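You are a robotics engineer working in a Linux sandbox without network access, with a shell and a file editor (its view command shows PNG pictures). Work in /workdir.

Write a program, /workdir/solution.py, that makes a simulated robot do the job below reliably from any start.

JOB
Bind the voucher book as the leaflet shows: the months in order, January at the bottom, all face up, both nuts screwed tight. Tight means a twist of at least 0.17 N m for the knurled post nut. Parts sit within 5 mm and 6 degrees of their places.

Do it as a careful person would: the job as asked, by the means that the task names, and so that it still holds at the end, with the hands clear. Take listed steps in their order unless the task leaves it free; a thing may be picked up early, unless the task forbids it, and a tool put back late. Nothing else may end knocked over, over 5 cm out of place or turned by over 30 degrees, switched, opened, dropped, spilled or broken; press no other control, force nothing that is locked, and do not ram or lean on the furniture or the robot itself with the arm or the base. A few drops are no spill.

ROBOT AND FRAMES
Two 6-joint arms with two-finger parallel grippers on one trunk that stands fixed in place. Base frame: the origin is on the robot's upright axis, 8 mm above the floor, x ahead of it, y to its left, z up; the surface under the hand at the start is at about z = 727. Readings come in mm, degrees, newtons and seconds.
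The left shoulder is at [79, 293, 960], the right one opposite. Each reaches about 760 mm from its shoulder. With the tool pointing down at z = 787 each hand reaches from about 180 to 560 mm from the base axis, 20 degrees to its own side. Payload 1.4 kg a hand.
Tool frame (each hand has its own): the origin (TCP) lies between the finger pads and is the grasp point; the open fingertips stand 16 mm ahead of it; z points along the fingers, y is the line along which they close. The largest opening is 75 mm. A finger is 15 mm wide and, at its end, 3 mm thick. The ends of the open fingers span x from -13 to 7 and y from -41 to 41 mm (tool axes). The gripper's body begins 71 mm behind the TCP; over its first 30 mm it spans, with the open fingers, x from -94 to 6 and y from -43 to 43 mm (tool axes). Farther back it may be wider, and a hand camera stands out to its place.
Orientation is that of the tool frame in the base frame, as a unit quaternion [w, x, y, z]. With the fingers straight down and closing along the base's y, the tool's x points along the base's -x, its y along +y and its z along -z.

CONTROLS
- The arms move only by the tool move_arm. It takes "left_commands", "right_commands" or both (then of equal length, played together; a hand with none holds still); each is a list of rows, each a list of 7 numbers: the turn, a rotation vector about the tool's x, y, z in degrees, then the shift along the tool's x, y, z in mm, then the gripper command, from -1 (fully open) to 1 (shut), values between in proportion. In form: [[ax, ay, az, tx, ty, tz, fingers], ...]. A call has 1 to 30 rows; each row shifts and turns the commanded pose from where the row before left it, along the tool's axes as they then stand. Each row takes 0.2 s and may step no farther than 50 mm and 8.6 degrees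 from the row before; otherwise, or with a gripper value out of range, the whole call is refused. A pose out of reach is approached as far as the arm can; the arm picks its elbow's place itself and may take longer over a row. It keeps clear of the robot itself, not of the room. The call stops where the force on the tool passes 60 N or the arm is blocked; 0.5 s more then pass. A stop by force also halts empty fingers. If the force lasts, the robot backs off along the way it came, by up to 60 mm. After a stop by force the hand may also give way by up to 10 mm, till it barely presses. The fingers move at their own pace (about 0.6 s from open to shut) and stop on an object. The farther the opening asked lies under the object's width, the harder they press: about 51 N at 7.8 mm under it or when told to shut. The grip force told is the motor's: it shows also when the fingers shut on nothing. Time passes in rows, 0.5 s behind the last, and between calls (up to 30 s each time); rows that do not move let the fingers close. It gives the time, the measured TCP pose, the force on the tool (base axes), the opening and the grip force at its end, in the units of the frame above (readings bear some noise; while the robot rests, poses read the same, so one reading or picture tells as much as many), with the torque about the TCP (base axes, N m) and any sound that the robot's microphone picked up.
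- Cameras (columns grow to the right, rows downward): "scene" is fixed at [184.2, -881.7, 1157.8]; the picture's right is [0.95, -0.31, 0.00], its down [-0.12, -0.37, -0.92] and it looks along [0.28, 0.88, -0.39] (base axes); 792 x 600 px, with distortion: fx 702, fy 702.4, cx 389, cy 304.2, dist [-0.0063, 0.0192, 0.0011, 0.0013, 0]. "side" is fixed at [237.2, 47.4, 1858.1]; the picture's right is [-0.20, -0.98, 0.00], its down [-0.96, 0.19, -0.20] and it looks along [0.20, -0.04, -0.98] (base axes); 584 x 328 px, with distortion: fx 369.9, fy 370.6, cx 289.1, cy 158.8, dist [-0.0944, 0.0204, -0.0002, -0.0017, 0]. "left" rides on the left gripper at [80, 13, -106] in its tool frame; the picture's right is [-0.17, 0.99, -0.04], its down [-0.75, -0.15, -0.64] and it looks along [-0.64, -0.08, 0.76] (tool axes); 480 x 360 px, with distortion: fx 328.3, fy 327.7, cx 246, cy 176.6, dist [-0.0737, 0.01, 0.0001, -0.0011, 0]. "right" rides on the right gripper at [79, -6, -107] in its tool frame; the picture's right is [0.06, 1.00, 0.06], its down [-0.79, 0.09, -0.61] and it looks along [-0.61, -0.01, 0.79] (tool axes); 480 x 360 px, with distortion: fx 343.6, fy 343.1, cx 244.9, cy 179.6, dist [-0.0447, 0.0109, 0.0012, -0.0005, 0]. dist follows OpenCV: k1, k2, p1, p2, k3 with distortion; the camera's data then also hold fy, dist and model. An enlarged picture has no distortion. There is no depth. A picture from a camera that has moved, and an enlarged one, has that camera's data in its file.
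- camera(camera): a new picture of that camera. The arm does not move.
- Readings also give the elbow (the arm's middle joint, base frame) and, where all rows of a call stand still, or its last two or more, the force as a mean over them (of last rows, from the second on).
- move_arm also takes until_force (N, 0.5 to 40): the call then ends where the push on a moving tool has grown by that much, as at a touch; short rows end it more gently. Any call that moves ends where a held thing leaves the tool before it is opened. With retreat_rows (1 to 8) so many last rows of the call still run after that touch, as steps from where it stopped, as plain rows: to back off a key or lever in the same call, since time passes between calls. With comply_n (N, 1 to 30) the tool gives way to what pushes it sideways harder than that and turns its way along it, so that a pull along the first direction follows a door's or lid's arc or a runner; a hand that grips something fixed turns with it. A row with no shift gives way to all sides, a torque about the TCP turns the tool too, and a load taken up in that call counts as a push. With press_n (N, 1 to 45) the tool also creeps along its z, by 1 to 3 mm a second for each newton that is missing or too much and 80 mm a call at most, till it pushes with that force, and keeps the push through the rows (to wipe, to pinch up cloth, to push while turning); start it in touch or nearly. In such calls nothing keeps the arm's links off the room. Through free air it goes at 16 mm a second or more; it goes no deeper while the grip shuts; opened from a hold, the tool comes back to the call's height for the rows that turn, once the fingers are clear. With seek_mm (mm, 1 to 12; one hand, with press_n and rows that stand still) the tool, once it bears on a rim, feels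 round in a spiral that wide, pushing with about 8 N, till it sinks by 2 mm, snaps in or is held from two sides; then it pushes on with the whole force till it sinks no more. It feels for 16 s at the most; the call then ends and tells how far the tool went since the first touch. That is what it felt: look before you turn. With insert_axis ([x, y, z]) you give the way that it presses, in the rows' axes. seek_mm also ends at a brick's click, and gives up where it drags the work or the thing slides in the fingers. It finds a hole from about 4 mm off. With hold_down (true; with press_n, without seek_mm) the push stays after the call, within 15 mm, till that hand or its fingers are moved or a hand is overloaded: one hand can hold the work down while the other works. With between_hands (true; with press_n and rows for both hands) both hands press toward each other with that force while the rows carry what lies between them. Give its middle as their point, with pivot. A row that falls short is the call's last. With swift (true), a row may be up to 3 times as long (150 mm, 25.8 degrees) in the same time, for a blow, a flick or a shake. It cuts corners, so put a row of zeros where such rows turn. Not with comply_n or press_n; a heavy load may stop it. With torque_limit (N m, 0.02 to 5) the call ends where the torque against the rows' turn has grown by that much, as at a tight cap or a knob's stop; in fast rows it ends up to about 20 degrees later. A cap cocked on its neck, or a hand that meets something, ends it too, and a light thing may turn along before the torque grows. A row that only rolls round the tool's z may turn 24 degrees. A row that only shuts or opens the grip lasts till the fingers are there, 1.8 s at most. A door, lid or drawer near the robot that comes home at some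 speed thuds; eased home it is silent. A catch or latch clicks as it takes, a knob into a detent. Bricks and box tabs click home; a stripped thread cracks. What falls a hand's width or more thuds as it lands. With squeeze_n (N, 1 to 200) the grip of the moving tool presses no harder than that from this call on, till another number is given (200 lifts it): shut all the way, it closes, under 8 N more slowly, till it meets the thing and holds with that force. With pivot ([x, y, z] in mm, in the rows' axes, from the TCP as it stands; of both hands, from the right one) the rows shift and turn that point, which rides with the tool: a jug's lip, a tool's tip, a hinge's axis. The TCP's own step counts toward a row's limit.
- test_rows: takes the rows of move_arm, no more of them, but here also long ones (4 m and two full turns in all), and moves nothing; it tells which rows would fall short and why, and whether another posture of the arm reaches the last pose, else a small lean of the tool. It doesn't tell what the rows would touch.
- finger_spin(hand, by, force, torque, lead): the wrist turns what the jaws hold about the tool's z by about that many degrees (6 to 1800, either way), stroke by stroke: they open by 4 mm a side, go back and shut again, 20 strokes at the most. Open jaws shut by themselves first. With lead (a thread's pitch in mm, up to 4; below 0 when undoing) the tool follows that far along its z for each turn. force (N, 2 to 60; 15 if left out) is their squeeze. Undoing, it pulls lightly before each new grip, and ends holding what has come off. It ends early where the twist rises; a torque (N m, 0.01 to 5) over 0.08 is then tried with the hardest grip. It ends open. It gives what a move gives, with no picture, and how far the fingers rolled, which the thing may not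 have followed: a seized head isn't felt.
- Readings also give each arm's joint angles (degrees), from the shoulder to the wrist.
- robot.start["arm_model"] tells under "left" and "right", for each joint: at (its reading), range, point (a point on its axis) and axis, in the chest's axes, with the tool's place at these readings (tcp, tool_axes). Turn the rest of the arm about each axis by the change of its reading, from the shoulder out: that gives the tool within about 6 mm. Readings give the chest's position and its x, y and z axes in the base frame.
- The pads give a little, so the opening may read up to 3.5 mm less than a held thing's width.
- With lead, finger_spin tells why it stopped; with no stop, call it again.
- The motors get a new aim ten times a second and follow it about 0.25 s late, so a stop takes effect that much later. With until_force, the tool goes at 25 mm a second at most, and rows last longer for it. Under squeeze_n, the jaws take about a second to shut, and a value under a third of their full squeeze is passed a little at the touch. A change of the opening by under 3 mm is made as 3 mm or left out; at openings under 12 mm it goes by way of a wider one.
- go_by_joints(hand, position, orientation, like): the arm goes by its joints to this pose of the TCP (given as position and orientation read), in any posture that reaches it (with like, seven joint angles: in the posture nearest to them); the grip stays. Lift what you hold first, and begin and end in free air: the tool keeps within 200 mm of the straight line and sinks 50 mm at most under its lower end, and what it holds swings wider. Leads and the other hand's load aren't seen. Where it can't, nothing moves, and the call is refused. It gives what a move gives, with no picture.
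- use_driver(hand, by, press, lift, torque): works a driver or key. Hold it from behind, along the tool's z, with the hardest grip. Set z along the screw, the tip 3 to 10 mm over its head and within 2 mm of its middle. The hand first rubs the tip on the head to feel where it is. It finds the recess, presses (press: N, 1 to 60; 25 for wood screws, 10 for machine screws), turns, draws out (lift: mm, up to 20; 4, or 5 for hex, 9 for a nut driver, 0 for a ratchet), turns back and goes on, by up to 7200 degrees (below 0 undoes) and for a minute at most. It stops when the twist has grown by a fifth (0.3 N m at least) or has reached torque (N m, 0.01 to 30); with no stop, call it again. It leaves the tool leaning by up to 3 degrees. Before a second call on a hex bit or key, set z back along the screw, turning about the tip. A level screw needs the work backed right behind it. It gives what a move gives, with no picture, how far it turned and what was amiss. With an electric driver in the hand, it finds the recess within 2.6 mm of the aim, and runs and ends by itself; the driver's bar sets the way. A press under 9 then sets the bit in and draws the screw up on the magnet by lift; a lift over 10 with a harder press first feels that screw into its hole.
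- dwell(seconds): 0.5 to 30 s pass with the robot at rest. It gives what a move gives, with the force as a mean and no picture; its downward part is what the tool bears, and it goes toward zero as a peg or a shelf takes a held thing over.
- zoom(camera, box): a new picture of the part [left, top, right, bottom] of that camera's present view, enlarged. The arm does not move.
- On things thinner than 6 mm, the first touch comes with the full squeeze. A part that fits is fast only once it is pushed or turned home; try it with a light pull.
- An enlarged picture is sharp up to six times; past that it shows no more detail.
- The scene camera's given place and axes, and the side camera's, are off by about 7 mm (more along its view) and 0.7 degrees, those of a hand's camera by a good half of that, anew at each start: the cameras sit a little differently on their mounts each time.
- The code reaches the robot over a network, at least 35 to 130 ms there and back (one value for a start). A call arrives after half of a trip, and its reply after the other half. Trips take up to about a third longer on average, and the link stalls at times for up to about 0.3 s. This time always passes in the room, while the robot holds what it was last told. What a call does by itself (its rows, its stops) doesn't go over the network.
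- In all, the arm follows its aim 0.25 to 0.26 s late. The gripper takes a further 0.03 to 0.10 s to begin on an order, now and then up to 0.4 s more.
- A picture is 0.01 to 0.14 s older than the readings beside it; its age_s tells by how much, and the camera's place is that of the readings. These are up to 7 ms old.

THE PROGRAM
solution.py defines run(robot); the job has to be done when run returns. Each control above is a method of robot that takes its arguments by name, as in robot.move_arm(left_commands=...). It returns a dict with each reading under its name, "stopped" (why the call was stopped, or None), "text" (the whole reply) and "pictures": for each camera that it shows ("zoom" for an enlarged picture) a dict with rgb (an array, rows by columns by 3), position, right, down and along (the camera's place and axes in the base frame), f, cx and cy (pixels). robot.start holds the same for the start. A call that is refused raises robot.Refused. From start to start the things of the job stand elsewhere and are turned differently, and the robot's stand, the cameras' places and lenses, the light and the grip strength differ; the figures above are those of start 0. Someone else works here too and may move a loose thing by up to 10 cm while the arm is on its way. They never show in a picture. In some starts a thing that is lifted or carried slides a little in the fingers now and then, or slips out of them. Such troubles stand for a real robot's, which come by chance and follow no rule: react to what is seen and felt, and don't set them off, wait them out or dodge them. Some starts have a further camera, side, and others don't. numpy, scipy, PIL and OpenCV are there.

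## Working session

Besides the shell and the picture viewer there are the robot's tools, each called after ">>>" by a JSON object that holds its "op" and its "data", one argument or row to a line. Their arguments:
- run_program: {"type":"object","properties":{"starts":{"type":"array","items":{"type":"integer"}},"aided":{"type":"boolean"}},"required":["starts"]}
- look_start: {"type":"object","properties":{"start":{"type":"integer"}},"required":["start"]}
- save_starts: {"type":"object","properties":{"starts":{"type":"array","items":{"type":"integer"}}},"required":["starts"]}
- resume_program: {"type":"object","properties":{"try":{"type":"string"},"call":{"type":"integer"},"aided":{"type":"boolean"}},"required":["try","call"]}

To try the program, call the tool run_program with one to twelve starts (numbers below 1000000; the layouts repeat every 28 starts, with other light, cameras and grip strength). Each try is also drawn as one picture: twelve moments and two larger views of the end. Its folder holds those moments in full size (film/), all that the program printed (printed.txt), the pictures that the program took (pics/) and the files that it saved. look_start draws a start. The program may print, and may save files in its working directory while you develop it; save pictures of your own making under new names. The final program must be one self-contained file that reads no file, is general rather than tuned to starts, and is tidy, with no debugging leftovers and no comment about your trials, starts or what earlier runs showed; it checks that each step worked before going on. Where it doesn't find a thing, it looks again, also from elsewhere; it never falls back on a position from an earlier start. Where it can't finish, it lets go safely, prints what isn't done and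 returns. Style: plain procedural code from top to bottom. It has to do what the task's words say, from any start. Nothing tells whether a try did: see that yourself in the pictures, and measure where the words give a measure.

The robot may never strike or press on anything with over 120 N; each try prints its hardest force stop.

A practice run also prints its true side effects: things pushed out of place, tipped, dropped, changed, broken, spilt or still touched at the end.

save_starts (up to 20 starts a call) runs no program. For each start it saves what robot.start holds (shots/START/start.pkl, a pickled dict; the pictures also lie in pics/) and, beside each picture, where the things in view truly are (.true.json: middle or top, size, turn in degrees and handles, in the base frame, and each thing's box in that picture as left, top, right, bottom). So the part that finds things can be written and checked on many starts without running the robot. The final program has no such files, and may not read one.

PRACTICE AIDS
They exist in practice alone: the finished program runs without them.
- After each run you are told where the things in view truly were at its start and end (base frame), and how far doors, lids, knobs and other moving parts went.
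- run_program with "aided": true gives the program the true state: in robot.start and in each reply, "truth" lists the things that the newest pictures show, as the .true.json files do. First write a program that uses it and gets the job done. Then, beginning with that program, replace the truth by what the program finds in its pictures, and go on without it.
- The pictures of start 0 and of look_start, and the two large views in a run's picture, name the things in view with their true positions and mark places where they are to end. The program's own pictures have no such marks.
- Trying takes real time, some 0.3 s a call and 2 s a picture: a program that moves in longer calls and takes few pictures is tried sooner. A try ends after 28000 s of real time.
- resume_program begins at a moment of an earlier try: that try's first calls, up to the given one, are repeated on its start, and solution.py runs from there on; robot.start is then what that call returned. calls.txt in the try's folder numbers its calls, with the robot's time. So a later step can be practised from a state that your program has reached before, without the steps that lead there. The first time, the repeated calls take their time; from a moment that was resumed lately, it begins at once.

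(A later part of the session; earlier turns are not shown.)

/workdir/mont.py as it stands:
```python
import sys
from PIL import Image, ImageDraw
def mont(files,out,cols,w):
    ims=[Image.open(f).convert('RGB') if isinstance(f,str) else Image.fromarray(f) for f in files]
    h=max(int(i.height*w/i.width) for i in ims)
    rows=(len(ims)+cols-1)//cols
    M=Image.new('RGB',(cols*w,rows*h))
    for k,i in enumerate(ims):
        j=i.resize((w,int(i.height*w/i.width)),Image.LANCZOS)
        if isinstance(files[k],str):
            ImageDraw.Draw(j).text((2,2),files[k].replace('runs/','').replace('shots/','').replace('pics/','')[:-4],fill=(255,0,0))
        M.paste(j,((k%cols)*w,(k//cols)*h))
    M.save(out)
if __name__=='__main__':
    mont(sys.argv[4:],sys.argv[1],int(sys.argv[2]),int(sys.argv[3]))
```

>>> {"op": "run_program", "data": {
  "starts": [140,143,145,147,149,152,156,157,160,162,165,167]
}}

```text
start 140: the program ran to its end; ended at 1730 s after 1056 calls; force stops 0; side effects: none; picture: runs/072_start140/film.png
truly, at the start (base frame, mm): voucher book back middle [532.0, 39.0, 789.0], turned -81.0 degrees; january receipt bundle middle [549.0, -152.0, 731.0], turned -89.0 degrees; february receipt bundle middle [784.0, 309.0, 731.0], turned -117.0 degrees; march receipt bundle middle [374.0, -357.0, 731.0], turned -118.0 degrees; april receipt bundle middle [525.0, 247.0, 731.0], turned -89.0 degrees; may receipt bundle middle [635.0, -344.0, 731.0], turned -99.0 degrees; june receipt bundle middle [460.0, 419.0, 731.0], turned -87.0 degrees; july receipt bundle middle [333.0, -126.0, 731.0], turned -65.0 degrees; august receipt bundle middle [661.0, 198.0, 731.0], turned -92.0 degrees; september receipt bundle middle [392.0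, 225.0, 731.0], turned -82.0 degrees; october receipt bundle middle [515.0, -381.0, 731.0], turned -122.0 degrees; november receipt bundle middle [652.0, 400.0, 731.0], turned -86.0 degrees; december receipt bundle middle [656.0, -147.0, 731.0], turned -88.0 degrees; voucher book cover middle [644.0, 3.0, 741.0], turned 98.0 degrees; clamp bar middle [711.0, 19.0, 743.0], turned -85.0 degrees; knurled post nut middle [400.0, 37.0, 734.0], turned -120.0 degrees
truly, at the end (base frame, mm): voucher book back middle [309.0, 74.0, 789.0], turned -122.0 degrees; january receipt bundle middle [311.0, 75.0, 738.0], turned -122.0 degrees; february receipt bundle middle [313.0, 74.0, 746.0], turned -122.0 degrees; march receipt bundle middle [313.0, 71.0, 754.0], turned -122.0 degrees; april receipt bundle middle [312.0, 74.0, 762.0], turned -122.0 degrees; may receipt bundle middle [313.0, 74.0, 770.0], turned -122.0 degrees; june receipt bundle middle [312.0, 71.0, 778.0], turned -122.0 degrees; july receipt bundle middle [312.0, 74.0, 786.0], turned -121.0 degrees; august receipt bundle middle [313.0, 74.0, 794.0], turned -122.0 degrees; september receipt bundle middle [312.0, 71.0, 802.0], turned -121.0 degrees; october receipt bundle middle [312.0, 74.0, 810.0], turned -122.0 degrees; november receipt bundle middle [313.0, 75.0, 818.0], turned -122.0 degrees; december receipt bundle middle [313.0, 71.0, 826.0], turned -122.0 degrees; voucher book cover middle [312.0, 76.0, 832.0], turned -122.0 degrees; clamp bar middle [326.0, 66.0, 838.0], turned -121.0 degrees; knurled post nut middle [305.0, 33.0, 849.0], turned -42.0 degrees
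The book is bound; the first nut took 0.49 N m and the second nut took 0.46 N m
Mishaps on the way: stopped in row 6 (right hand): the held thing left the tool; stopped in row 14 (right hand): the held thing left the tool

start 143: the program ran to its end; ended at 1407 s after 895 calls; force stops 0; side effects: none; picture: runs/072_start143/film.png
truly, at the start (base frame, mm): voucher book back middle [466.0, 157.0, 789.0], turned -87.0 degrees; january receipt bundle middle [553.0, -8.0, 732.0], turned -65.0 degrees; february receipt bundle middle [525.0, 536.0, 732.0], turned -76.0 degrees; march receipt bundle middle [428.0, -203.0, 732.0], turned -92.0 degrees; april receipt bundle middle [395.0, 336.0, 732.0], turned -78.0 degrees; may receipt bundle middle [739.0, -163.0, 732.0], turned -62.0 degrees; june receipt bundle middle [288.0, 509.0, 732.0], turned -62.0 degrees; july receipt bundle middle [406.0, 1.0, 732.0], turned -75.0 degrees; august receipt bundle middle [534.0, 357.0, 732.0], turned -90.0 degrees; september receipt bundle middle [259.0, 232.0, 732.0], turned -63.0 degrees; october receipt bundle middle [573.0, -225.0, 732.0], turned -108.0 degrees; november receipt bundle middle [386.0, 540.0, 732.0], turned -82.0 degrees; december receipt bundle middle [655.0, 20.0, 732.0], turned -88.0 degrees; voucher book cover middle [564.0, 188.0, 742.0], turned 78.0 degrees; clamp bar middle [623.0, 171.0, 744.0], turned -102.0 degrees; knurled post nut middle [399.0, 149.0, 735.0], turned -66.0 degrees
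truly, at the end (base frame, mm): voucher book back middle [285.0, 22.0, 789.0], turned -124.0 degrees; january receipt bundle middle [285.0, 23.0, 739.0], turned -124.0 degrees; february receipt bundle middle [286.0, 25.0, 747.0], turned -124.0 degrees; march receipt bundle middle [287.0, 21.0, 755.0], turned -124.0 degrees; april receipt bundle middle [285.0, 24.0, 763.0], turned -124.0 degrees; may receipt bundle middle [287.0, 24.0, 770.0], turned -124.0 degrees; june receipt bundle middle [286.0, 21.0, 778.0], turned -124.0 degrees; july receipt bundle middle [285.0, 23.0, 786.0], turned -124.0 degrees; august receipt bundle middle [286.0, 25.0, 794.0], turned -124.0 degrees; september receipt bundle middle [287.0, 22.0, 801.0], turned -124.0 degrees; october receipt bundle middle [285.0, 23.0, 809.0], turned -124.0 degrees; november receipt bundle middle [286.0, 23.0, 817.0], turned -124.0 degrees; december receipt bundle middle [287.0, 22.0, 825.0], turned -124.0 degrees; voucher book cover middle [286.0, 23.0, 831.0], turned -124.0 degrees; clamp bar middle [301.0, 14.0, 836.0], turned -124.0 degrees; knurled post nut middle [280.0, -18.0, 847.0], turned 88.0 degrees
The book is bound; the first nut took 0.50 N m and the second nut took 0.48 N m

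start 145: the program ran to its end; ended at 1480 s after 908 calls; force stops 0; side effects: none; picture: runs/072_start145/film.png
truly, at the start (base frame, mm): voucher book back middle [467.0, 197.0, 803.0], turned -85.0 degrees; january receipt bundle middle [557.0, 25.0, 746.0], turned -74.0 degrees; february receipt bundle middle [509.0, 590.0, 746.0], turned -74.0 degrees; march receipt bundle middle [484.0, -212.0, 746.0], turned -92.0 degrees; april receipt bundle middle [480.0, 417.0, 746.0], turned -75.0 degrees; may receipt bundle middle [731.0, -124.0, 746.0], turned -61.0 degrees; june receipt bundle middle [313.0, 536.0, 746.0], turned -84.0 degrees; july receipt bundle middle [380.0, -21.0, 746.0], turned -61.0 degrees; august receipt bundle middle [583.0, 366.0, 746.0], turned -77.0 degrees; september receipt bundle middle [292.0, 307.0, 746.0], turned -44.0 degrees; october receipt bundle middle [618.0, -162.0, 746.0], turned -99.0 degrees; november receipt bundle middle [415.0, 586.0, 746.0], turned -76.0 degrees; december receipt bundle middle [654.0, 29.0, 746.0], turned -73.0 degrees; voucher book cover middle [601.0, 174.0, 755.0], turned -78.0 degrees; clamp bar middle [657.0, 196.0, 757.0], turned -71.0 degrees; knurled post nut middle [369.0, 211.0, 749.0], turned -88.0 degrees
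truly, at the end (base frame, mm): voucher book back middle [300.0, 115.0, 803.0], turned -122.0 degrees; january receipt bundle middle [299.0, 116.0, 753.0], turned -121.0 degrees; february receipt bundle middle [301.0, 118.0, 760.0], turned -121.0 degrees; march receipt bundle middle [302.0, 116.0, 768.0], turned -121.0 degrees; april receipt bundle middle [299.0, 117.0, 776.0], turned -121.0 degrees; may receipt bundle middle [301.0, 117.0, 784.0], turned -122.0 degrees; june receipt bundle middle [301.0, 115.0, 792.0], turned -122.0 degrees; july receipt bundle middle [298.0, 117.0, 800.0], turned -122.0 degrees; august receipt bundle middle [300.0, 117.0, 808.0], turned -122.0 degrees; september receipt bundle middle [301.0, 116.0, 815.0], turned -122.0 degrees; october receipt bundle middle [299.0, 118.0, 823.0], turned -122.0 degrees; november receipt bundle middle [302.0, 118.0, 831.0], turned -122.0 degrees; december receipt bundle middle [301.0, 115.0, 839.0], turned -122.0 degrees; voucher book cover middle [301.0, 118.0, 845.0], turned -122.0 degrees; clamp bar middle [316.0, 109.0, 851.0], turned -122.0 degrees; knurled post nut middle [295.0, 75.0, 862.0], turned 151.0 degrees
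The book is bound; the first nut took 0.35 N m and the second nut took 0.41 N m
Mishaps on the way: stopped in row 3 (left hand): the held thing left the tool

start 147: the program ran to its end; ended at 1799 s after 1104 calls; force stops 0; side effects: none; picture: runs/072_start147/film.png
truly, at the start (base frame, mm): voucher book back middle [535.0, 57.0, 791.0], turned -82.0 degrees; january receipt bundle middle [569.0, -100.0, 734.0], turned -85.0 degrees; february receipt bundle middle [709.0, 413.0, 734.0], turned -69.0 degrees; march receipt bundle middle [420.0, -309.0, 734.0], turned -111.0 degrees; april receipt bundle middle [536.0, 267.0, 734.0], turned -83.0 degrees; may receipt bundle middle [682.0, -269.0, 734.0], turned -57.0 degrees; june receipt bundle middle [379.0, 456.0, 734.0], turned -62.0 degrees; july receipt bundle middle [427.0, -116.0, 734.0], turned -73.0 degrees; august receipt bundle middle [623.0, 295.0, 734.0], turned -83.0 degrees; september receipt bundle middle [399.0, 272.0, 734.0], turned -93.0 degrees; october receipt bundle middle [577.0, -302.0, 734.0], turned -81.0 degrees; november receipt bundle middle [536.0, 465.0, 734.0], turned -91.0 degrees; december receipt bundle middle [681.0, -89.0, 734.0], turned -84.0 degrees; voucher book cover middle [632.0, 103.0, 744.0], turned 90.0 degrees; clamp bar middle [709.0, 85.0, 740.0], turned 100.0 degrees; knurled post nut middle [397.0, 13.0, 737.0], turned -75.0 degrees
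truly, at the end (base frame, mm): voucher book back middle [292.0, 112.0, 791.0], turned -123.0 degrees; january receipt bundle middle [292.0, 112.0, 741.0], turned -123.0 degrees; february receipt bundle middle [294.0, 113.0, 749.0], turned -123.0 degrees; march receipt bundle middle [295.0, 112.0, 757.0], turned -123.0 degrees; april receipt bundle middle [293.0, 114.0, 765.0], turned -123.0 degrees; may receipt bundle middle [294.0, 114.0, 772.0], turned -122.0 degrees; june receipt bundle middle [295.0, 111.0, 780.0], turned -123.0 degrees; july receipt bundle middle [293.0, 114.0, 788.0], turned -123.0 degrees; august receipt bundle middle [295.0, 114.0, 796.0], turned -123.0 degrees; september receipt bundle middle [294.0, 111.0, 804.0], turned -123.0 degrees; october receipt bundle middle [292.0, 113.0, 812.0], turned -123.0 degrees; november receipt bundle middle [295.0, 114.0, 819.0], turned -123.0 degrees; december receipt bundle middle [295.0, 112.0, 827.0], turned -123.0 degrees; voucher book cover middle [293.0, 115.0, 833.0], turned -123.0 degrees; clamp bar middle [308.0, 105.0, 839.0], turned 57.0 degrees; knurled post nut middle [287.0, 72.0, 850.0], turned 10.0 degrees
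The book is bound; the first nut took 0.60 N m and the second nut took 0.50 N m
Mishaps on the way: stopped in row 6 (left hand): the held thing left the tool; stopped in row 3 (right hand): the held thing left the tool; stopped in row 3 (left hand): the held thing left the tool; stopped in row 3 (left hand): the held thing left the tool

start 149: the program ran to its end; ended at 1544 s after 952 calls; force stops 0; side effects: none; picture: runs/072_start149/film.png
truly, at the start (base frame, mm): voucher book back middle [514.0, 120.0, 797.0], turned -69.0 degrees; january receipt bundle middle [585.0, -68.0, 741.0], turned -87.0 degrees; february receipt bundle middle [664.0, 489.0, 741.0], turned -91.0 degrees; march receipt bundle middle [471.0, -252.0, 741.0], turned -80.0 degrees; april receipt bundle middle [535.0, 289.0, 741.0], turned -97.0 degrees; may receipt bundle middle [748.0, -227.0, 741.0], turned -65.0 degrees; june receipt bundle middle [315.0, 420.0, 741.0], turned -83.0 degrees; july receipt bundle middle [411.0, -61.0, 741.0], turned -113.0 degrees; august receipt bundle middle [661.0, 303.0, 741.0], turned -89.0 degrees; september receipt bundle middle [431.0, 294.0, 741.0], turned -92.0 degrees; october receipt bundle middle [618.0, -272.0, 741.0], turned -69.0 degrees; november receipt bundle middle [445.0, 466.0, 741.0], turned -81.0 degrees; december receipt bundle middle [684.0, -58.0, 741.0], turned -81.0 degrees; voucher book cover middle [623.0, 114.0, 751.0], turned 120.0 degrees; clamp bar middle [676.0, 158.0, 753.0], turned 114.0 degrees; knurled post nut middle [409.0, 188.0, 744.0], turned -109.0 degrees
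truly, at the end (base frame, mm): voucher book back middle [324.0, 232.0, 797.0], turned -105.0 degrees; january receipt bundle middle [327.0, 235.0, 748.0], turned -105.0 degrees; february receipt bundle middle [328.0, 235.0, 755.0], turned -105.0 degrees; march receipt bundle middle [327.0, 231.0, 763.0], turned -105.0 degrees; april receipt bundle middle [326.0, 233.0, 771.0], turned -105.0 degrees; may receipt bundle middle [328.0, 234.0, 779.0], turned -105.0 degrees; june receipt bundle middle [328.0, 231.0, 787.0], turned -105.0 degrees; july receipt bundle middle [325.0, 234.0, 794.0], turned -105.0 degrees; august receipt bundle middle [328.0, 234.0, 802.0], turned -105.0 degrees; september receipt bundle middle [328.0, 232.0, 810.0], turned -105.0 degrees; october receipt bundle middle [327.0, 233.0, 818.0], turned -105.0 degrees; november receipt bundle middle [328.0, 235.0, 825.0], turned -105.0 degrees; december receipt bundle middle [327.0, 231.0, 833.0], turned -105.0 degrees; voucher book cover middle [325.0, 235.0, 839.0], turned -105.0 degrees; clamp bar middle [342.0, 231.0, 845.0], turned 75.0 degrees; knurled post nut middle [351.0, 268.0, 855.0], turned -172.0 degrees
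The book is bound; the first nut took 0.52 N m and the second nut took 0.57 N m

start 152: the program ran to its end; ended at 1619 s after 1006 calls; force stops 0; side effects: none; picture: runs/072_start152/film.png
truly, at the start (base frame, mm): voucher book back middle [511.0, 22.0, 793.0], turned -95.0 degrees; january receipt bundle middle [539.0, -162.0, 731.0], turned -92.0 degrees; february receipt bundle middle [721.0, 389.0, 731.0], turned -75.0 degrees; march receipt bundle middle [415.0, -332.0, 731.0], turned -94.0 degrees; april receipt bundle middle [561.0, 212.0, 731.0], turned -93.0 degrees; may receipt bundle middle [692.0, -352.0, 731.0], turned -92.0 degrees; june receipt bundle middle [357.0, 276.0, 731.0], turned -125.0 degrees; july receipt bundle middle [419.0, -154.0, 731.0], turned -93.0 degrees; august receipt bundle middle [665.0, 219.0, 731.0], turned -102.0 degrees; september receipt bundle middle [471.0, 218.0, 731.0], turned -93.0 degrees; october receipt bundle middle [531.0, -332.0, 731.0], turned -95.0 degrees; november receipt bundle middle [533.0, 410.0, 731.0], turned -88.0 degrees; december receipt bundle middle [630.0, -168.0, 731.0], turned -92.0 degrees; voucher book cover middle [624.0, 30.0, 740.0], turned -79.0 degrees; clamp bar middle [686.0, 42.0, 742.0], turned -77.0 degrees; knurled post nut middle [386.0, 90.0, 734.0], turned -103.0 degrees
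truly, at the end (base frame, mm): voucher book back middle [297.0, 93.0, 793.0], turned -105.0 degrees; january receipt bundle middle [301.0, 95.0, 738.0], turned -105.0 degrees; february receipt bundle middle [300.0, 93.0, 747.0], turned -105.0 degrees; march receipt bundle middle [300.0, 92.0, 756.0], turned -105.0 degrees; april receipt bundle middle [301.0, 96.0, 764.0], turned -106.0 degrees; may receipt bundle middle [300.0, 93.0, 773.0], turned -106.0 degrees; june receipt bundle middle [301.0, 93.0, 782.0], turned -106.0 degrees; july receipt bundle middle [300.0, 95.0, 790.0], turned -105.0 degrees; august receipt bundle middle [301.0, 93.0, 799.0], turned -105.0 degrees; september receipt bundle middle [301.0, 92.0, 807.0], turned -105.0 degrees; october receipt bundle middle [302.0, 96.0, 816.0], turned -105.0 degrees; november receipt bundle middle [301.0, 94.0, 825.0], turned -105.0 degrees; december receipt bundle middle [300.0, 91.0, 833.0], turned -106.0 degrees; voucher book cover middle [298.0, 97.0, 840.0], turned -105.0 degrees; clamp bar middle [316.0, 91.0, 846.0], turned -105.0 degrees; knurled post nut middle [305.0, 49.0, 858.0], turned 134.0 degrees
The book is bound; the first nut took 0.39 N m and the second nut took 0.54 N m

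start 156: the program ran to its end; ended at 1739 s after 1087 calls; force stops 0; side effects: none; picture: runs/072_start156/film.png
truly, at the start (base frame, mm): voucher book back middle [516.0, -92.0, 791.0], turned -94.0 degrees; january receipt bundle middle [481.0, -271.0, 734.0], turned -100.0 degrees; february receipt bundle middle [784.0, 162.0, 734.0], turned -100.0 degrees; march receipt bundle middle [257.0, -397.0, 734.0], turned -96.0 degrees; april receipt bundle middle [572.0, 98.0, 734.0], turned -116.0 degrees; may receipt bundle middle [538.0, -490.0, 734.0], turned -111.0 degrees; june receipt bundle middle [404.0, 309.0, 734.0], turned -73.0 degrees; july receipt bundle middle [339.0, -236.0, 734.0], turned -91.0 degrees; august receipt bundle middle [670.0, 80.0, 734.0], turned -104.0 degrees; september receipt bundle middle [401.0, 111.0, 734.0], turned -109.0 degrees; october receipt bundle middle [365.0, -449.0, 734.0], turned -125.0 degrees; november receipt bundle middle [542.0, 287.0, 734.0], turned -105.0 degrees; december receipt bundle middle [616.0, -239.0, 734.0], turned -113.0 degrees; voucher book cover middle [614.0, -65.0, 744.0], turned -102.0 degrees; clamp bar middle [681.0, -68.0, 746.0], turned -95.0 degrees; knurled post nut middle [449.0, -73.0, 737.0], turned -125.0 degrees
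truly, at the end (base frame, mm): voucher book back middle [333.0, 169.0, 791.0], turned -112.0 degrees; january receipt bundle middle [337.0, 170.0, 741.0], turned -112.0 degrees; february receipt bundle middle [336.0, 169.0, 749.0], turned -112.0 degrees; march receipt bundle middle [336.0, 169.0, 757.0], turned -112.0 degrees; april receipt bundle middle [337.0, 171.0, 764.0], turned -112.0 degrees; may receipt bundle middle [335.0, 170.0, 772.0], turned -112.0 degrees; june receipt bundle middle [335.0, 169.0, 780.0], turned -112.0 degrees; july receipt bundle middle [337.0, 171.0, 788.0], turned -112.0 degrees; august receipt bundle middle [335.0, 169.0, 796.0], turned -112.0 degrees; september receipt bundle middle [336.0, 169.0, 803.0], turned -112.0 degrees; october receipt bundle middle [336.0, 171.0, 811.0], turned -112.0 degrees; november receipt bundle middle [336.0, 169.0, 819.0], turned -112.0 degrees; december receipt bundle middle [335.0, 169.0, 827.0], turned -112.0 degrees; voucher book cover middle [333.0, 173.0, 833.0], turned -112.0 degrees; clamp bar middle [351.0, 166.0, 838.0], turned -112.0 degrees; knurled post nut middle [335.0, 129.0, 849.0], turned 162.0 degrees
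The book is bound; the first nut took 0.51 N m and the second nut took 0.52 N m
Mishaps on the way: the fingers missed August

start 157: the program ran to its end; ended at 1605 s after 918 calls; force stops 0; side effects: none; picture: runs/072_start157/film.png
truly, at the start (base frame, mm): voucher book back middle [510.0, -82.0, 810.0], turned -113.0 degrees; january receipt bundle middle [501.0, -268.0, 749.0], turned -105.0 degrees; february receipt bundle middle [737.0, 259.0, 749.0], turned -106.0 degrees; march receipt bundle middle [262.0, -251.0, 749.0], turned -124.0 degrees; april receipt bundle middle [533.0, 110.0, 749.0], turned -115.0 degrees; may receipt bundle middle [571.0, -492.0, 749.0], turned -113.0 degrees; june receipt bundle middle [505.0, 300.0, 749.0], turned -104.0 degrees; july receipt bundle middle [376.0, -254.0, 749.0], turned -107.0 degrees; august receipt bundle middle [647.0, 82.0, 749.0], turned -84.0 degrees; september receipt bundle middle [363.0, 54.0, 749.0], turned -82.0 degrees; october receipt bundle middle [383.0, -463.0, 749.0], turned -106.0 degrees; november receipt bundle middle [597.0, 276.0, 749.0], turned -101.0 degrees; december receipt bundle middle [607.0, -288.0, 749.0], turned -110.0 degrees; voucher book cover middle [602.0, -90.0, 758.0], turned -111.0 degrees; clamp bar middle [667.0, -117.0, 760.0], turned -111.0 degrees; knurled post nut middle [371.0, -55.0, 752.0], turned -61.0 degrees
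truly, at the end (base frame, mm): voucher book back middle [340.0, 243.0, 810.0], turned -98.0 degrees; january receipt bundle middle [338.0, 243.0, 756.0], turned -99.0 degrees; february receipt bundle middle [339.0, 244.0, 765.0], turned -99.0 degrees; march receipt bundle middle [336.0, 245.0, 773.0], turned -98.0 degrees; april receipt bundle middle [338.0, 243.0, 782.0], turned -98.0 degrees; may receipt bundle middle [338.0, 244.0, 790.0], turned -98.0 degrees; june receipt bundle middle [336.0, 245.0, 798.0], turned -97.0 degrees; july receipt bundle middle [338.0, 244.0, 807.0], turned -98.0 degrees; august receipt bundle middle [338.0, 243.0, 815.0], turned -99.0 degrees; september receipt bundle middle [337.0, 245.0, 824.0], turned -98.0 degrees; october receipt bundle middle [337.0, 243.0, 832.0], turned -98.0 degrees; november receipt bundle middle [338.0, 244.0, 841.0], turned -99.0 degrees; december receipt bundle middle [337.0, 245.0, 849.0], turned -98.0 degrees; voucher book cover middle [340.0, 246.0, 856.0], turned -98.0 degrees; clamp bar middle [359.0, 243.0, 862.0], turned -98.0 degrees; knurled post nut middle [353.0, 201.0, 873.0], turned -39.0 degrees
The book is bound; the first nut took 0.56 N m and the second nut took 0.50 N m
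Mishaps on the way: stopped in row 2 (left hand): the held thing left the tool

start 160: the program ran to its end; ended at 1838 s after 1095 calls; force stops 0; side effects: none; picture: runs/072_start160/film.png
truly, at the start (base frame, mm): voucher book back middle [522.0, 82.0, 799.0], turned -107.0 degrees; january receipt bundle middle [561.0, -88.0, 745.0], turned -89.0 degrees; february receipt bundle middle [666.0, 481.0, 745.0], turned -96.0 degrees; march receipt bundle middle [413.0, -294.0, 745.0], turned -70.0 degrees; april receipt bundle middle [496.0, 262.0, 745.0], turned -66.0 degrees; may receipt bundle middle [717.0, -249.0, 745.0], turned -84.0 degrees; june receipt bundle middle [432.0, 445.0, 745.0], turned -104.0 degrees; july receipt bundle middle [343.0, -67.0, 745.0], turned -55.0 degrees; august receipt bundle middle [660.0, 287.0, 745.0], turned -76.0 degrees; september receipt bundle middle [377.0, 255.0, 745.0], turned -66.0 degrees; october receipt bundle middle [526.0, -262.0, 745.0], turned -107.0 degrees; november receipt bundle middle [543.0, 425.0, 745.0], turned -103.0 degrees; december receipt bundle middle [655.0, -66.0, 745.0], turned -76.0 degrees; voucher book cover middle [623.0, 91.0, 755.0], turned -86.0 degrees; clamp bar middle [688.0, 96.0, 757.0], turned -90.0 degrees; knurled post nut middle [395.0, 158.0, 748.0], turned -100.0 degrees
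truly, at the end (base frame, mm): voucher book back middle [317.0, 87.0, 799.0], turned -124.0 degrees; january receipt bundle middle [317.0, 88.0, 751.0], turned -125.0 degrees; february receipt bundle middle [319.0, 88.0, 759.0], turned -124.0 degrees; march receipt bundle middle [319.0, 86.0, 766.0], turned -124.0 degrees; april receipt bundle middle [317.0, 87.0, 774.0], turned -125.0 degrees; may receipt bundle middle [319.0, 88.0, 781.0], turned -125.0 degrees; june receipt bundle middle [320.0, 86.0, 788.0], turned -124.0 degrees; july receipt bundle middle [317.0, 88.0, 796.0], turned -124.0 degrees; august receipt bundle middle [318.0, 88.0, 803.0], turned -124.0 degrees; september receipt bundle middle [319.0, 85.0, 811.0], turned -124.0 degrees; october receipt bundle middle [318.0, 87.0, 818.0], turned -124.0 degrees; november receipt bundle middle [319.0, 88.0, 826.0], turned -124.0 degrees; december receipt bundle middle [319.0, 85.0, 833.0], turned -124.0 degrees; voucher book cover middle [319.0, 89.0, 839.0], turned -124.0 degrees; clamp bar middle [331.0, 79.0, 844.0], turned -124.0 degrees; knurled post nut middle [311.0, 49.0, 854.0], turned -153.0 degrees
The book is bound; the first nut took 0.82 N m and the second nut took 0.62 N m
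Mishaps on the way: the fingers missed February; stopped in row 3 (left hand): the held thing left the tool; the fingers missed bar; the fingers missed bar

start 162: the program ran to its end; ended at 1584 s after 995 calls; force stops 0; side effects: none; picture: runs/072_start162/film.png
truly, at the start (base frame, mm): voucher book back middle [511.0, 165.0, 786.0], turned -78.0 degrees; january receipt bundle middle [586.0, -7.0, 730.0], turned -76.0 degrees; february receipt bundle middle [693.0, 492.0, 730.0], turned -109.0 degrees; march receipt bundle middle [417.0, -159.0, 730.0], turned -76.0 degrees; april receipt bundle middle [516.0, 360.0, 730.0], turned -78.0 degrees; may receipt bundle middle [736.0, -169.0, 730.0], turned -51.0 degrees; june receipt bundle middle [340.0, 502.0, 730.0], turned -109.0 degrees; july receipt bundle middle [487.0, -34.0, 730.0], turned -74.0 degrees; august receipt bundle middle [609.0, 346.0, 730.0], turned -83.0 degrees; september receipt bundle middle [408.0, 349.0, 730.0], turned -87.0 degrees; october receipt bundle middle [619.0, -195.0, 730.0], turned -84.0 degrees; november receipt bundle middle [501.0, 550.0, 730.0], turned -76.0 degrees; december receipt bundle middle [685.0, 19.0, 730.0], turned -58.0 degrees; voucher book cover middle [611.0, 189.0, 740.0], turned 95.0 degrees; clamp bar middle [677.0, 216.0, 742.0], turned -68.0 degrees; knurled post nut middle [377.0, 183.0, 733.0], turned -78.0 degrees
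truly, at the end (base frame, mm): voucher book back middle [299.0, 81.0, 786.0], turned -121.0 degrees; january receipt bundle middle [300.0, 83.0, 737.0], turned -122.0 degrees; february receipt bundle middle [302.0, 83.0, 745.0], turned -122.0 degrees; march receipt bundle middle [302.0, 81.0, 753.0], turned -122.0 degrees; april receipt bundle middle [299.0, 82.0, 760.0], turned -122.0 degrees; may receipt bundle middle [302.0, 83.0, 768.0], turned -122.0 degrees; june receipt bundle middle [301.0, 81.0, 776.0], turned -121.0 degrees; july receipt bundle middle [299.0, 82.0, 784.0], turned -122.0 degrees; august receipt bundle middle [302.0, 83.0, 791.0], turned -122.0 degrees; september receipt bundle middle [301.0, 80.0, 799.0], turned -122.0 degrees; october receipt bundle middle [300.0, 83.0, 807.0], turned -122.0 degrees; november receipt bundle middle [301.0, 82.0, 814.0], turned -122.0 degrees; december receipt bundle middle [302.0, 81.0, 822.0], turned -122.0 degrees; voucher book cover middle [300.0, 83.0, 828.0], turned -121.0 degrees; clamp bar middle [315.0, 74.0, 834.0], turned -121.0 degrees; knurled post nut middle [336.0, 107.0, 844.0], turned -25.0 degrees
The book is bound; the first nut took 0.54 N m and the second nut took 0.68 N m
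Mishaps on the way: stopped in row 2 (left hand): the held thing left the tool; stopped in row 3 (left hand): the held thing left the tool; stopped in row 8 (left hand): the held thing left the tool

start 165: the program ran to its end; ended at 1625 s after 1042 calls; force stops 1, the hardest at 81 N; side effects: none; picture: runs/072_start165/film.png
truly, at the start (base frame, mm): voucher book back middle [480.0, 169.0, 801.0], turned -84.0 degrees; january receipt bundle middle [545.0, 12.0, 744.0], turned -76.0 degrees; february receipt bundle middle [535.0, 580.0, 744.0], turned -77.0 degrees; march receipt bundle middle [364.0, -132.0, 744.0], turned -71.0 degrees; april receipt bundle middle [462.0, 363.0, 744.0], turned -80.0 degrees; may receipt bundle middle [696.0, -173.0, 744.0], turned -56.0 degrees; june receipt bundle middle [258.0, 484.0, 744.0], turned -43.0 degrees; july receipt bundle middle [441.0, -48.0, 744.0], turned -76.0 degrees; august receipt bundle middle [562.0, 390.0, 744.0], turned -59.0 degrees; september receipt bundle middle [272.0, 258.0, 744.0], turned -89.0 degrees; october receipt bundle middle [583.0, -214.0, 744.0], turned -73.0 degrees; november receipt bundle middle [442.0, 539.0, 744.0], turned -84.0 degrees; december receipt bundle middle [641.0, 21.0, 744.0], turned -63.0 degrees; voucher book cover middle [587.0, 177.0, 754.0], turned -94.0 degrees; clamp bar middle [663.0, 176.0, 755.0], turned 81.0 degrees; knurled post nut middle [384.0, 184.0, 747.0], turned -99.0 degrees
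truly, at the end (base frame, mm): voucher book back middle [369.0, 325.0, 801.0], turned -75.0 degrees; january receipt bundle middle [367.0, 323.0, 751.0], turned -75.0 degrees; february receipt bundle middle [368.0, 324.0, 759.0], turned -75.0 degrees; march receipt bundle middle [368.0, 324.0, 766.0], turned -76.0 degrees; april receipt bundle middle [367.0, 324.0, 774.0], turned -76.0 degrees; may receipt bundle middle [368.0, 324.0, 782.0], turned -76.0 degrees; june receipt bundle middle [368.0, 324.0, 790.0], turned -76.0 degrees; july receipt bundle middle [368.0, 325.0, 798.0], turned -76.0 degrees; august receipt bundle middle [368.0, 324.0, 806.0], turned -76.0 degrees; september receipt bundle middle [366.0, 324.0, 814.0], turned -75.0 degrees; october receipt bundle middle [368.0, 324.0, 822.0], turned -75.0 degrees; november receipt bundle middle [368.0, 324.0, 830.0], turned -75.0 degrees; december receipt bundle middle [367.0, 325.0, 837.0], turned -75.0 degrees; voucher book cover middle [369.0, 326.0, 843.0], turned -75.0 degrees; clamp bar middle [386.0, 331.0, 849.0], turned 105.0 degrees; knurled post nut middle [395.0, 293.0, 860.0], turned 120.0 degrees
The book is bound; the first nut took 0.59 N m and the second nut took 0.60 N m
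Mishaps on the way: stopped in row 7 (left hand): the held thing left the tool; stopped in row 1 (left hand): the force on the tool passed its limit at 81 N (the readings are from after the stop)

start 167: the program ran to its end; ended at 1734 s after 1048 calls; force stops 0; side effects: none; picture: runs/072_start167/film.png
truly, at the start (base frame, mm): voucher book back middle [496.0, 32.0, 799.0], turned -107.0 degrees; january receipt bundle middle [535.0, -142.0, 738.0], turned -88.0 degrees; february receipt bundle middle [646.0, 420.0, 738.0], turned -84.0 degrees; march receipt bundle middle [438.0, -335.0, 738.0], turned -85.0 degrees; april receipt bundle middle [533.0, 232.0, 738.0], turned -89.0 degrees; may receipt bundle middle [640.0, -357.0, 738.0], turned -99.0 degrees; june receipt bundle middle [385.0, 420.0, 738.0], turned -117.0 degrees; july receipt bundle middle [395.0, -158.0, 738.0], turned -60.0 degrees; august receipt bundle middle [634.0, 225.0, 738.0], turned -82.0 degrees; september receipt bundle middle [410.0, 234.0, 738.0], turned -115.0 degrees; october receipt bundle middle [538.0, -312.0, 738.0], turned -92.0 degrees; november receipt bundle middle [513.0, 442.0, 738.0], turned -91.0 degrees; december receipt bundle middle [626.0, -143.0, 738.0], turned -89.0 degrees; voucher book cover middle [603.0, 24.0, 747.0], turned 78.0 degrees; clamp bar middle [665.0, 24.0, 749.0], turned 80.0 degrees; knurled post nut middle [361.0, 114.0, 741.0], turned -85.0 degrees
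truly, at the end (base frame, mm): voucher book back middle [290.0, 18.0, 799.0], turned -123.0 degrees; january receipt bundle middle [291.0, 20.0, 745.0], turned -123.0 degrees; february receipt bundle middle [292.0, 20.0, 753.0], turned -123.0 degrees; march receipt bundle middle [292.0, 17.0, 762.0], turned -123.0 degrees; april receipt bundle middle [290.0, 20.0, 770.0], turned -123.0 degrees; may receipt bundle middle [291.0, 19.0, 779.0], turned -123.0 degrees; june receipt bundle middle [292.0, 16.0, 787.0], turned -123.0 degrees; july receipt bundle middle [291.0, 20.0, 796.0], turned -123.0 degrees; august receipt bundle middle [292.0, 20.0, 804.0], turned -123.0 degrees; september receipt bundle middle [293.0, 17.0, 812.0], turned -123.0 degrees; october receipt bundle middle [290.0, 20.0, 821.0], turned -123.0 degrees; november receipt bundle middle [293.0, 20.0, 829.0], turned -123.0 degrees; december receipt bundle middle [293.0, 17.0, 838.0], turned -123.0 degrees; voucher book cover middle [292.0, 20.0, 844.0], turned -123.0 degrees; clamp bar middle [307.0, 11.0, 850.0], turned 57.0 degrees; knurled post nut middle [330.0, 45.0, 862.0], turned 157.0 degrees
The book is bound; the first nut took 0.50 N m and the second nut took 0.46 N m
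Mishaps on the way: stopped in row 8 (left hand): the held thing left the tool; stopped in row 3 (right hand): the held thing left the tool
```

```bash
cd /workdir && cmp solution.py bak/final_072.py && cmp solution.py runs/072_start165/solution.py && python - <<'F'
from mont import mont
import cv2,glob
ims=[]
for d in sorted(glob.glob('runs/072_*')):
    f=sorted(glob.glob(d+'/film/*.png'))[-1]
    im=cv2.imread(f)[...,::-1].copy();cv2.putText(im,d[-3:],(5,40),0,1.4,(255,0,0),3);ims.append(im)
mont(ims,'v/end072.jpg',4,500)
F
python - <<'F'
import re
L=[l.split() for l in open('/workdir/runs/072_start165/calls.txt')]
print([ ' '.join(l) for l in L if len(l)>4][:10]); print(len(L))
F
ls /workdir/runs/072_start165/pics | grep png | sort -n | tr '\n' ' ' | sed 's/.png//g'
```

```text
[]
1042
000_left 000_right 000_scene 000_side 006_left 008_left 010_left 013_left 015_left 017_left 020_left 022_left 024_left 027_left 029_left 031_left 034_left 036_left 038_left 041_left 043_left 048_right 051_right 053_right 056_right 058_right 060_right 063_right 065_right 067_right 070_right 073_right 075_right 078_right 080_right 082_right 085_right 087_right 092_left 095_left 097_left 099_left 102_left 104_left 106_left 108_left 111_left 113_left 115_left 117_left 120_left 122_left 124_left 126_left 128_left 133_right 135_right 138_right 140_right 142_right 144_right 146_right 149_right 151_right 153_right 155_right 158_right 160_right 162_right 164_right 166_right 169_right 173_left 185_left 188_left 204_left 212_left 214_left 215_zoom 216_zoom 221_left 224_left 228_left 230_left 244_left 252_left 254_left 255_zoom 256_zoom 262_left 265_left 266_zoom 267_zoom 272_left 274_left 278_left 282_right 299_left 309_left 311_left 312_zoom 313_zoom 318_left 320_left 325_left 327_left 337_left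 339_left 340_zoom 341_zoom 347_left 349_left 353_left 356_right 373_right 389_left 400_left 402_left 403_zoom 404_zoom 409_left 411_left 415_left 417_left 427_left 429_left 430_zoom 431_zoom 436_left 439_left 440_zoom 441_zoom 446_left 448_left 453_left 456_right 473_left 482_left 484_left 485_zoom 486_zoom 491_left 494_left 495_zoom 496_zoom 502_left 504_left 510_left 512_left 514_left 521_left 523_left 524_zoom 525_zoom 534_left 536_left 545_left 547_left 548_zoom 549_zoom 554_left 557_left 558_zoom 559_zoom 564_left 567_left 570_left 571_zoom 572_zoom 577_left 579_left 583_left 585_left 594_left 596_left 597_zoom 598_zoom 604_left 607_left 608_zoom 609_zoom 614_left 616_left 620_left 622_left 628_left 636_left 638_left 639_zoom 640_zoom 646_left 648_left 652_left 655_right 672_left 681_left 683_left 684_zoom 685_zoom 690_left 693_left 694_zoom 695_zoom 700_left 702_left 706_left 710_left 725_left 734_left 736_left 737_zoom 738_zoom 743_left 745_left 750_left 752_left 767_left 774_left 776_left 777_zoom 778_zoom 783_left 786_left 790_left 793_left 810_left 823_left 832_left 834_left 835_zoom 836_zoom 841_left 843_left 847_left 849_left 868_left 884_left 891_left 892_zoom 893_zoom 895_left 896_zoom 897_zoom 898_zoom 899_zoom 904_left 905_zoom 906_zoom 908_left 909_zoom 910_zoom 914_left 916_left 918_left 924_left 925_zoom 929_left 930_zoom 931_zoom 943_left 944_zoom 947_left 948_zoom 951_left 952_zoom 955_left 956_zoom 959_left 960_zoom 963_left 964_zoom 967_left 968_zoom 971_left 972_zoom 975_left 976_zoom 980_left 981_zoom 984_left 985_zoom 988_left 989_zoom 992_left 993_zoom 996_left 997_zoom 1008_left 1010_left 1016_left 1017_zoom 1020_left 1021_zoom 1022_zoom 1036_left 1037_zoom 1040_left 1041_zoom 1044_left 1045_zoom 1048_left 1049_zoom 1052_left 1053_zoom 1056_left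 1057_zoom 1060_left 1061_zoom 1064_left 1065_zoom 1068_left 1069_zoom 1072_left 1073_zoom 1076_left 1077_zoom 1080_left 1081_zoom 1085_left 1086_zoom 1089_left 1090_zoom 
```

View /workdir/v/end072.jpg

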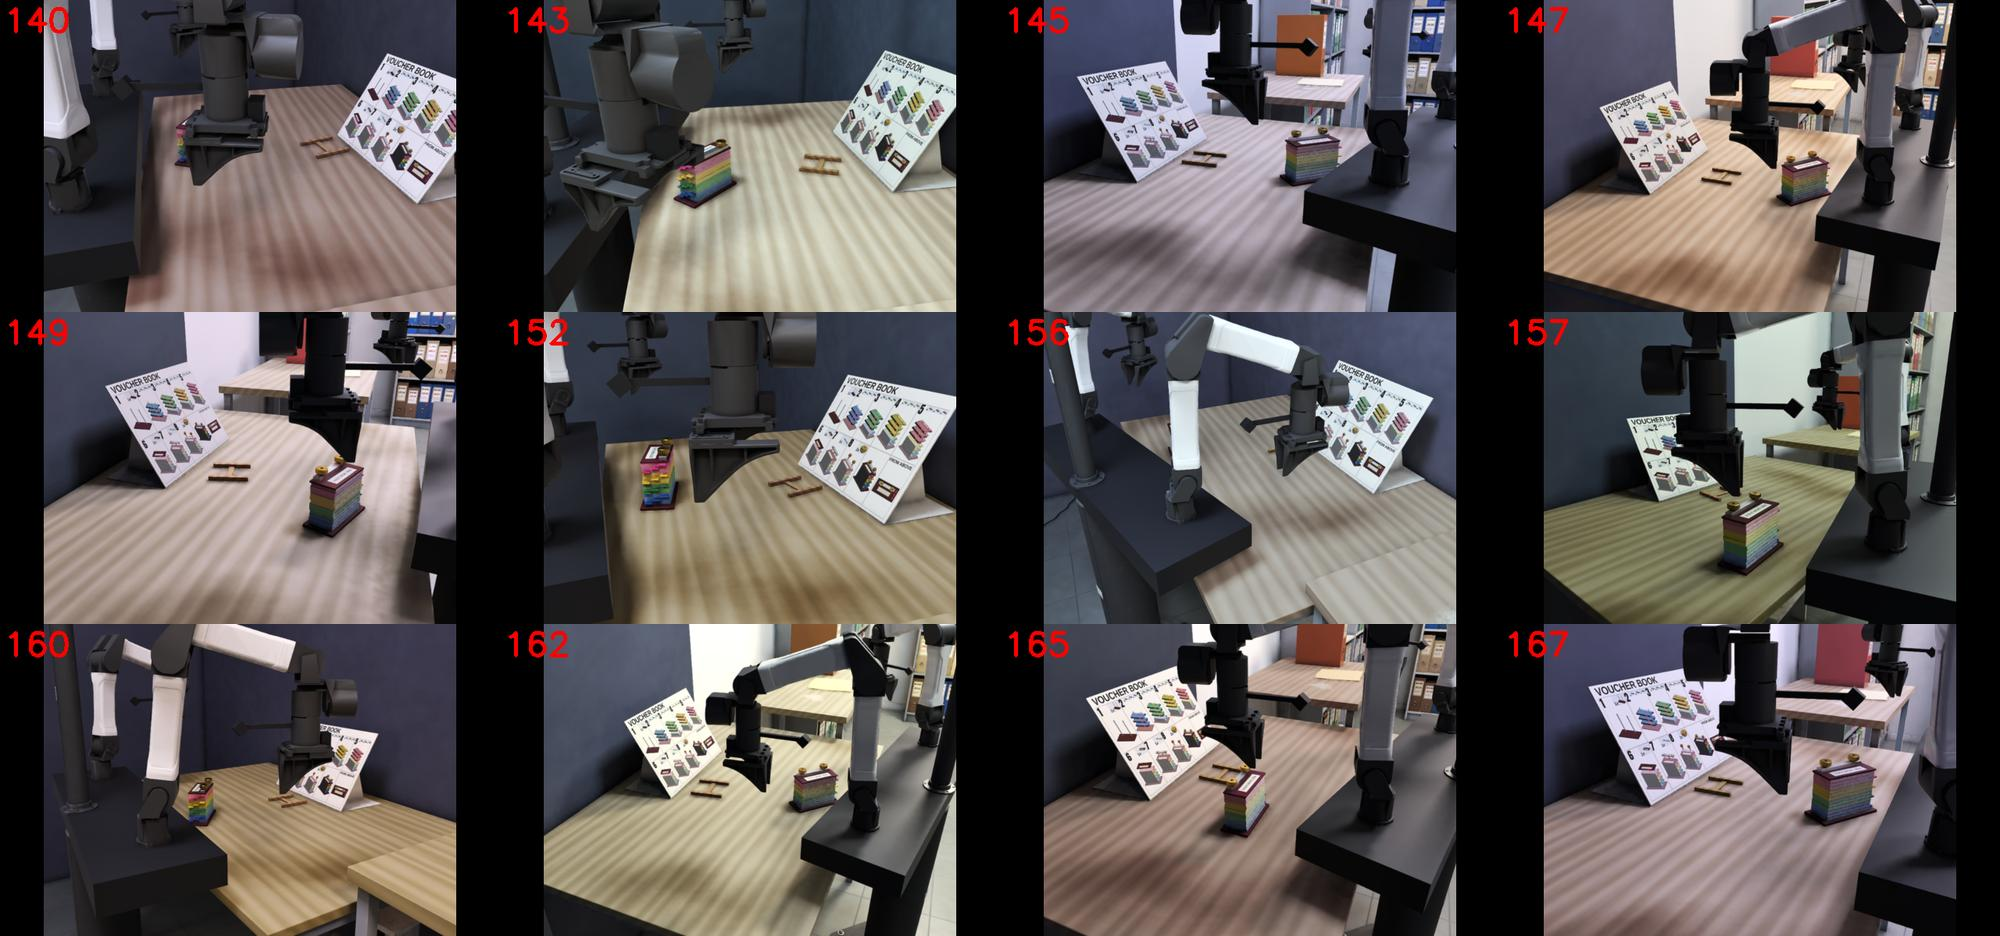

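View /workdir/runs/072_start165/film.png

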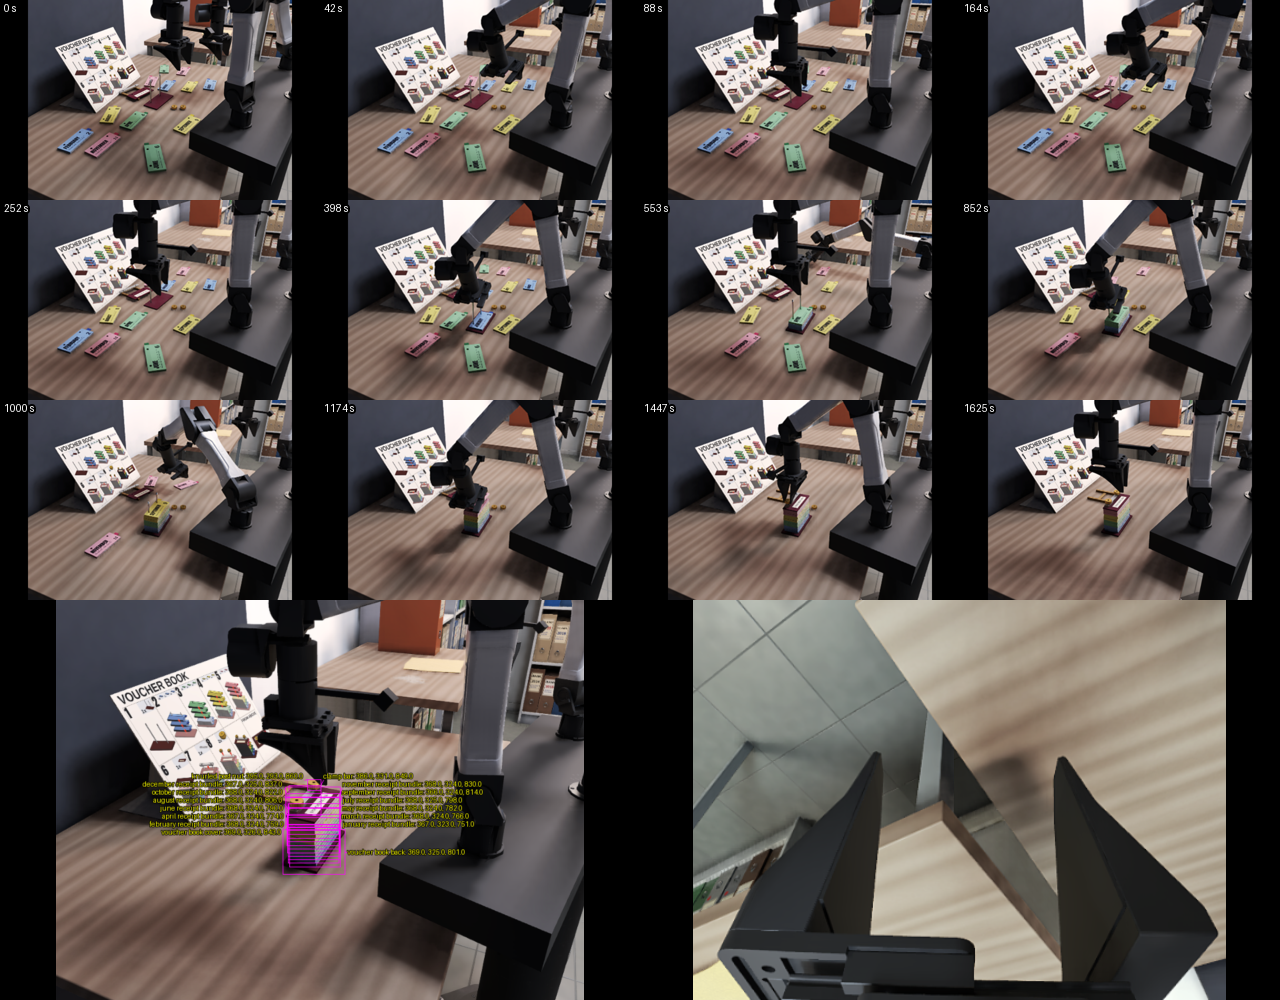

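```bash
cd /workdir && python - <<'F'
from mont import mont
import cv2,glob,os
def lab(f,t):
    im=cv2.imread(f)[...,::-1].copy();cv2.putText(im,t,(5,25),0,.9,(255,0,0),2);return im
ims=[]
for d in sorted(glob.glob('runs/072_*')):
    fs=sorted(glob.glob(d+'/pics/*_left.png'),key=lambda f:int(os.path.basename(f).split('_')[0]))
    ims.append(lab(fs[-1],d[-3:]))
mont(ims,'v/last072.jpg',4,400)
mont([lab(f'runs/072_start165/pics/{n}_left.png',str(n)) for n in (494,502,504,510,512,514,521,523,534,536,774,776,783,786,790)],'v/k165.jpg',5,380)
L=[l.split() for l in open('runs/072_start165/calls.txt')]
P=sorted((int(os.path.basename(f).split('_')[0]) for f in glob.glob('runs/072_start165/pics/*.png')))[4:]
it=iter(P);out=[];t0=0
for l in L:
    t=float(l[1]);n=next(it) if l[3] in('camera','zoom') else None
    out.append((int(l[0]),round(t-t0,1),l[3],n));t0=t
for a,b in ((494,512),(523,536),(776,790)):
    i=[k for k,o in enumerate(out) if o[3]==a][0];j=[k for k,o in enumerate(out) if o[3]==b][0]
    print(' | '.join(f'{o[0]} {o[1]}s {o[2][:4]} {o[3] or ""}' for o in out[i:j+1]))
F
```

```text
449 0.1s came 494 | 450 0.1s zoom 495 | 451 0.1s zoom 496 | 452 1.5s move  | 453 0.8s move  | 454 0.8s move  | 455 4.2s move  | 456 0.0s came 502 | 457 4.3s move  | 458 0.1s came 504 | 459 2.2s move  | 460 1.4s move  | 461 0.8s move  | 462 0.8s move  | 463 1.3s move  | 464 0.1s came 510 | 465 4.2s move  | 466 0.0s came 512
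477 0.0s came 523 | 478 0.2s zoom 524 | 479 0.1s zoom 525 | 480 1.0s move  | 481 4.1s move  | 482 1.6s move  | 483 1.6s move  | 484 1.0s move  | 485 0.8s move  | 486 3.9s move  | 487 0.1s came 534 | 488 4.2s move  | 489 0.0s came 536
723 0.1s came 776 | 724 0.1s zoom 777 | 725 0.2s zoom 778 | 726 1.4s move  | 727 0.8s move  | 728 0.8s move  | 729 4.2s move  | 730 0.0s came 783 | 731 4.3s move  | 732 0.1s came 786 | 733 1.1s move  | 734 1.4s move  | 735 1.2s move  | 736 0.1s came 790
```

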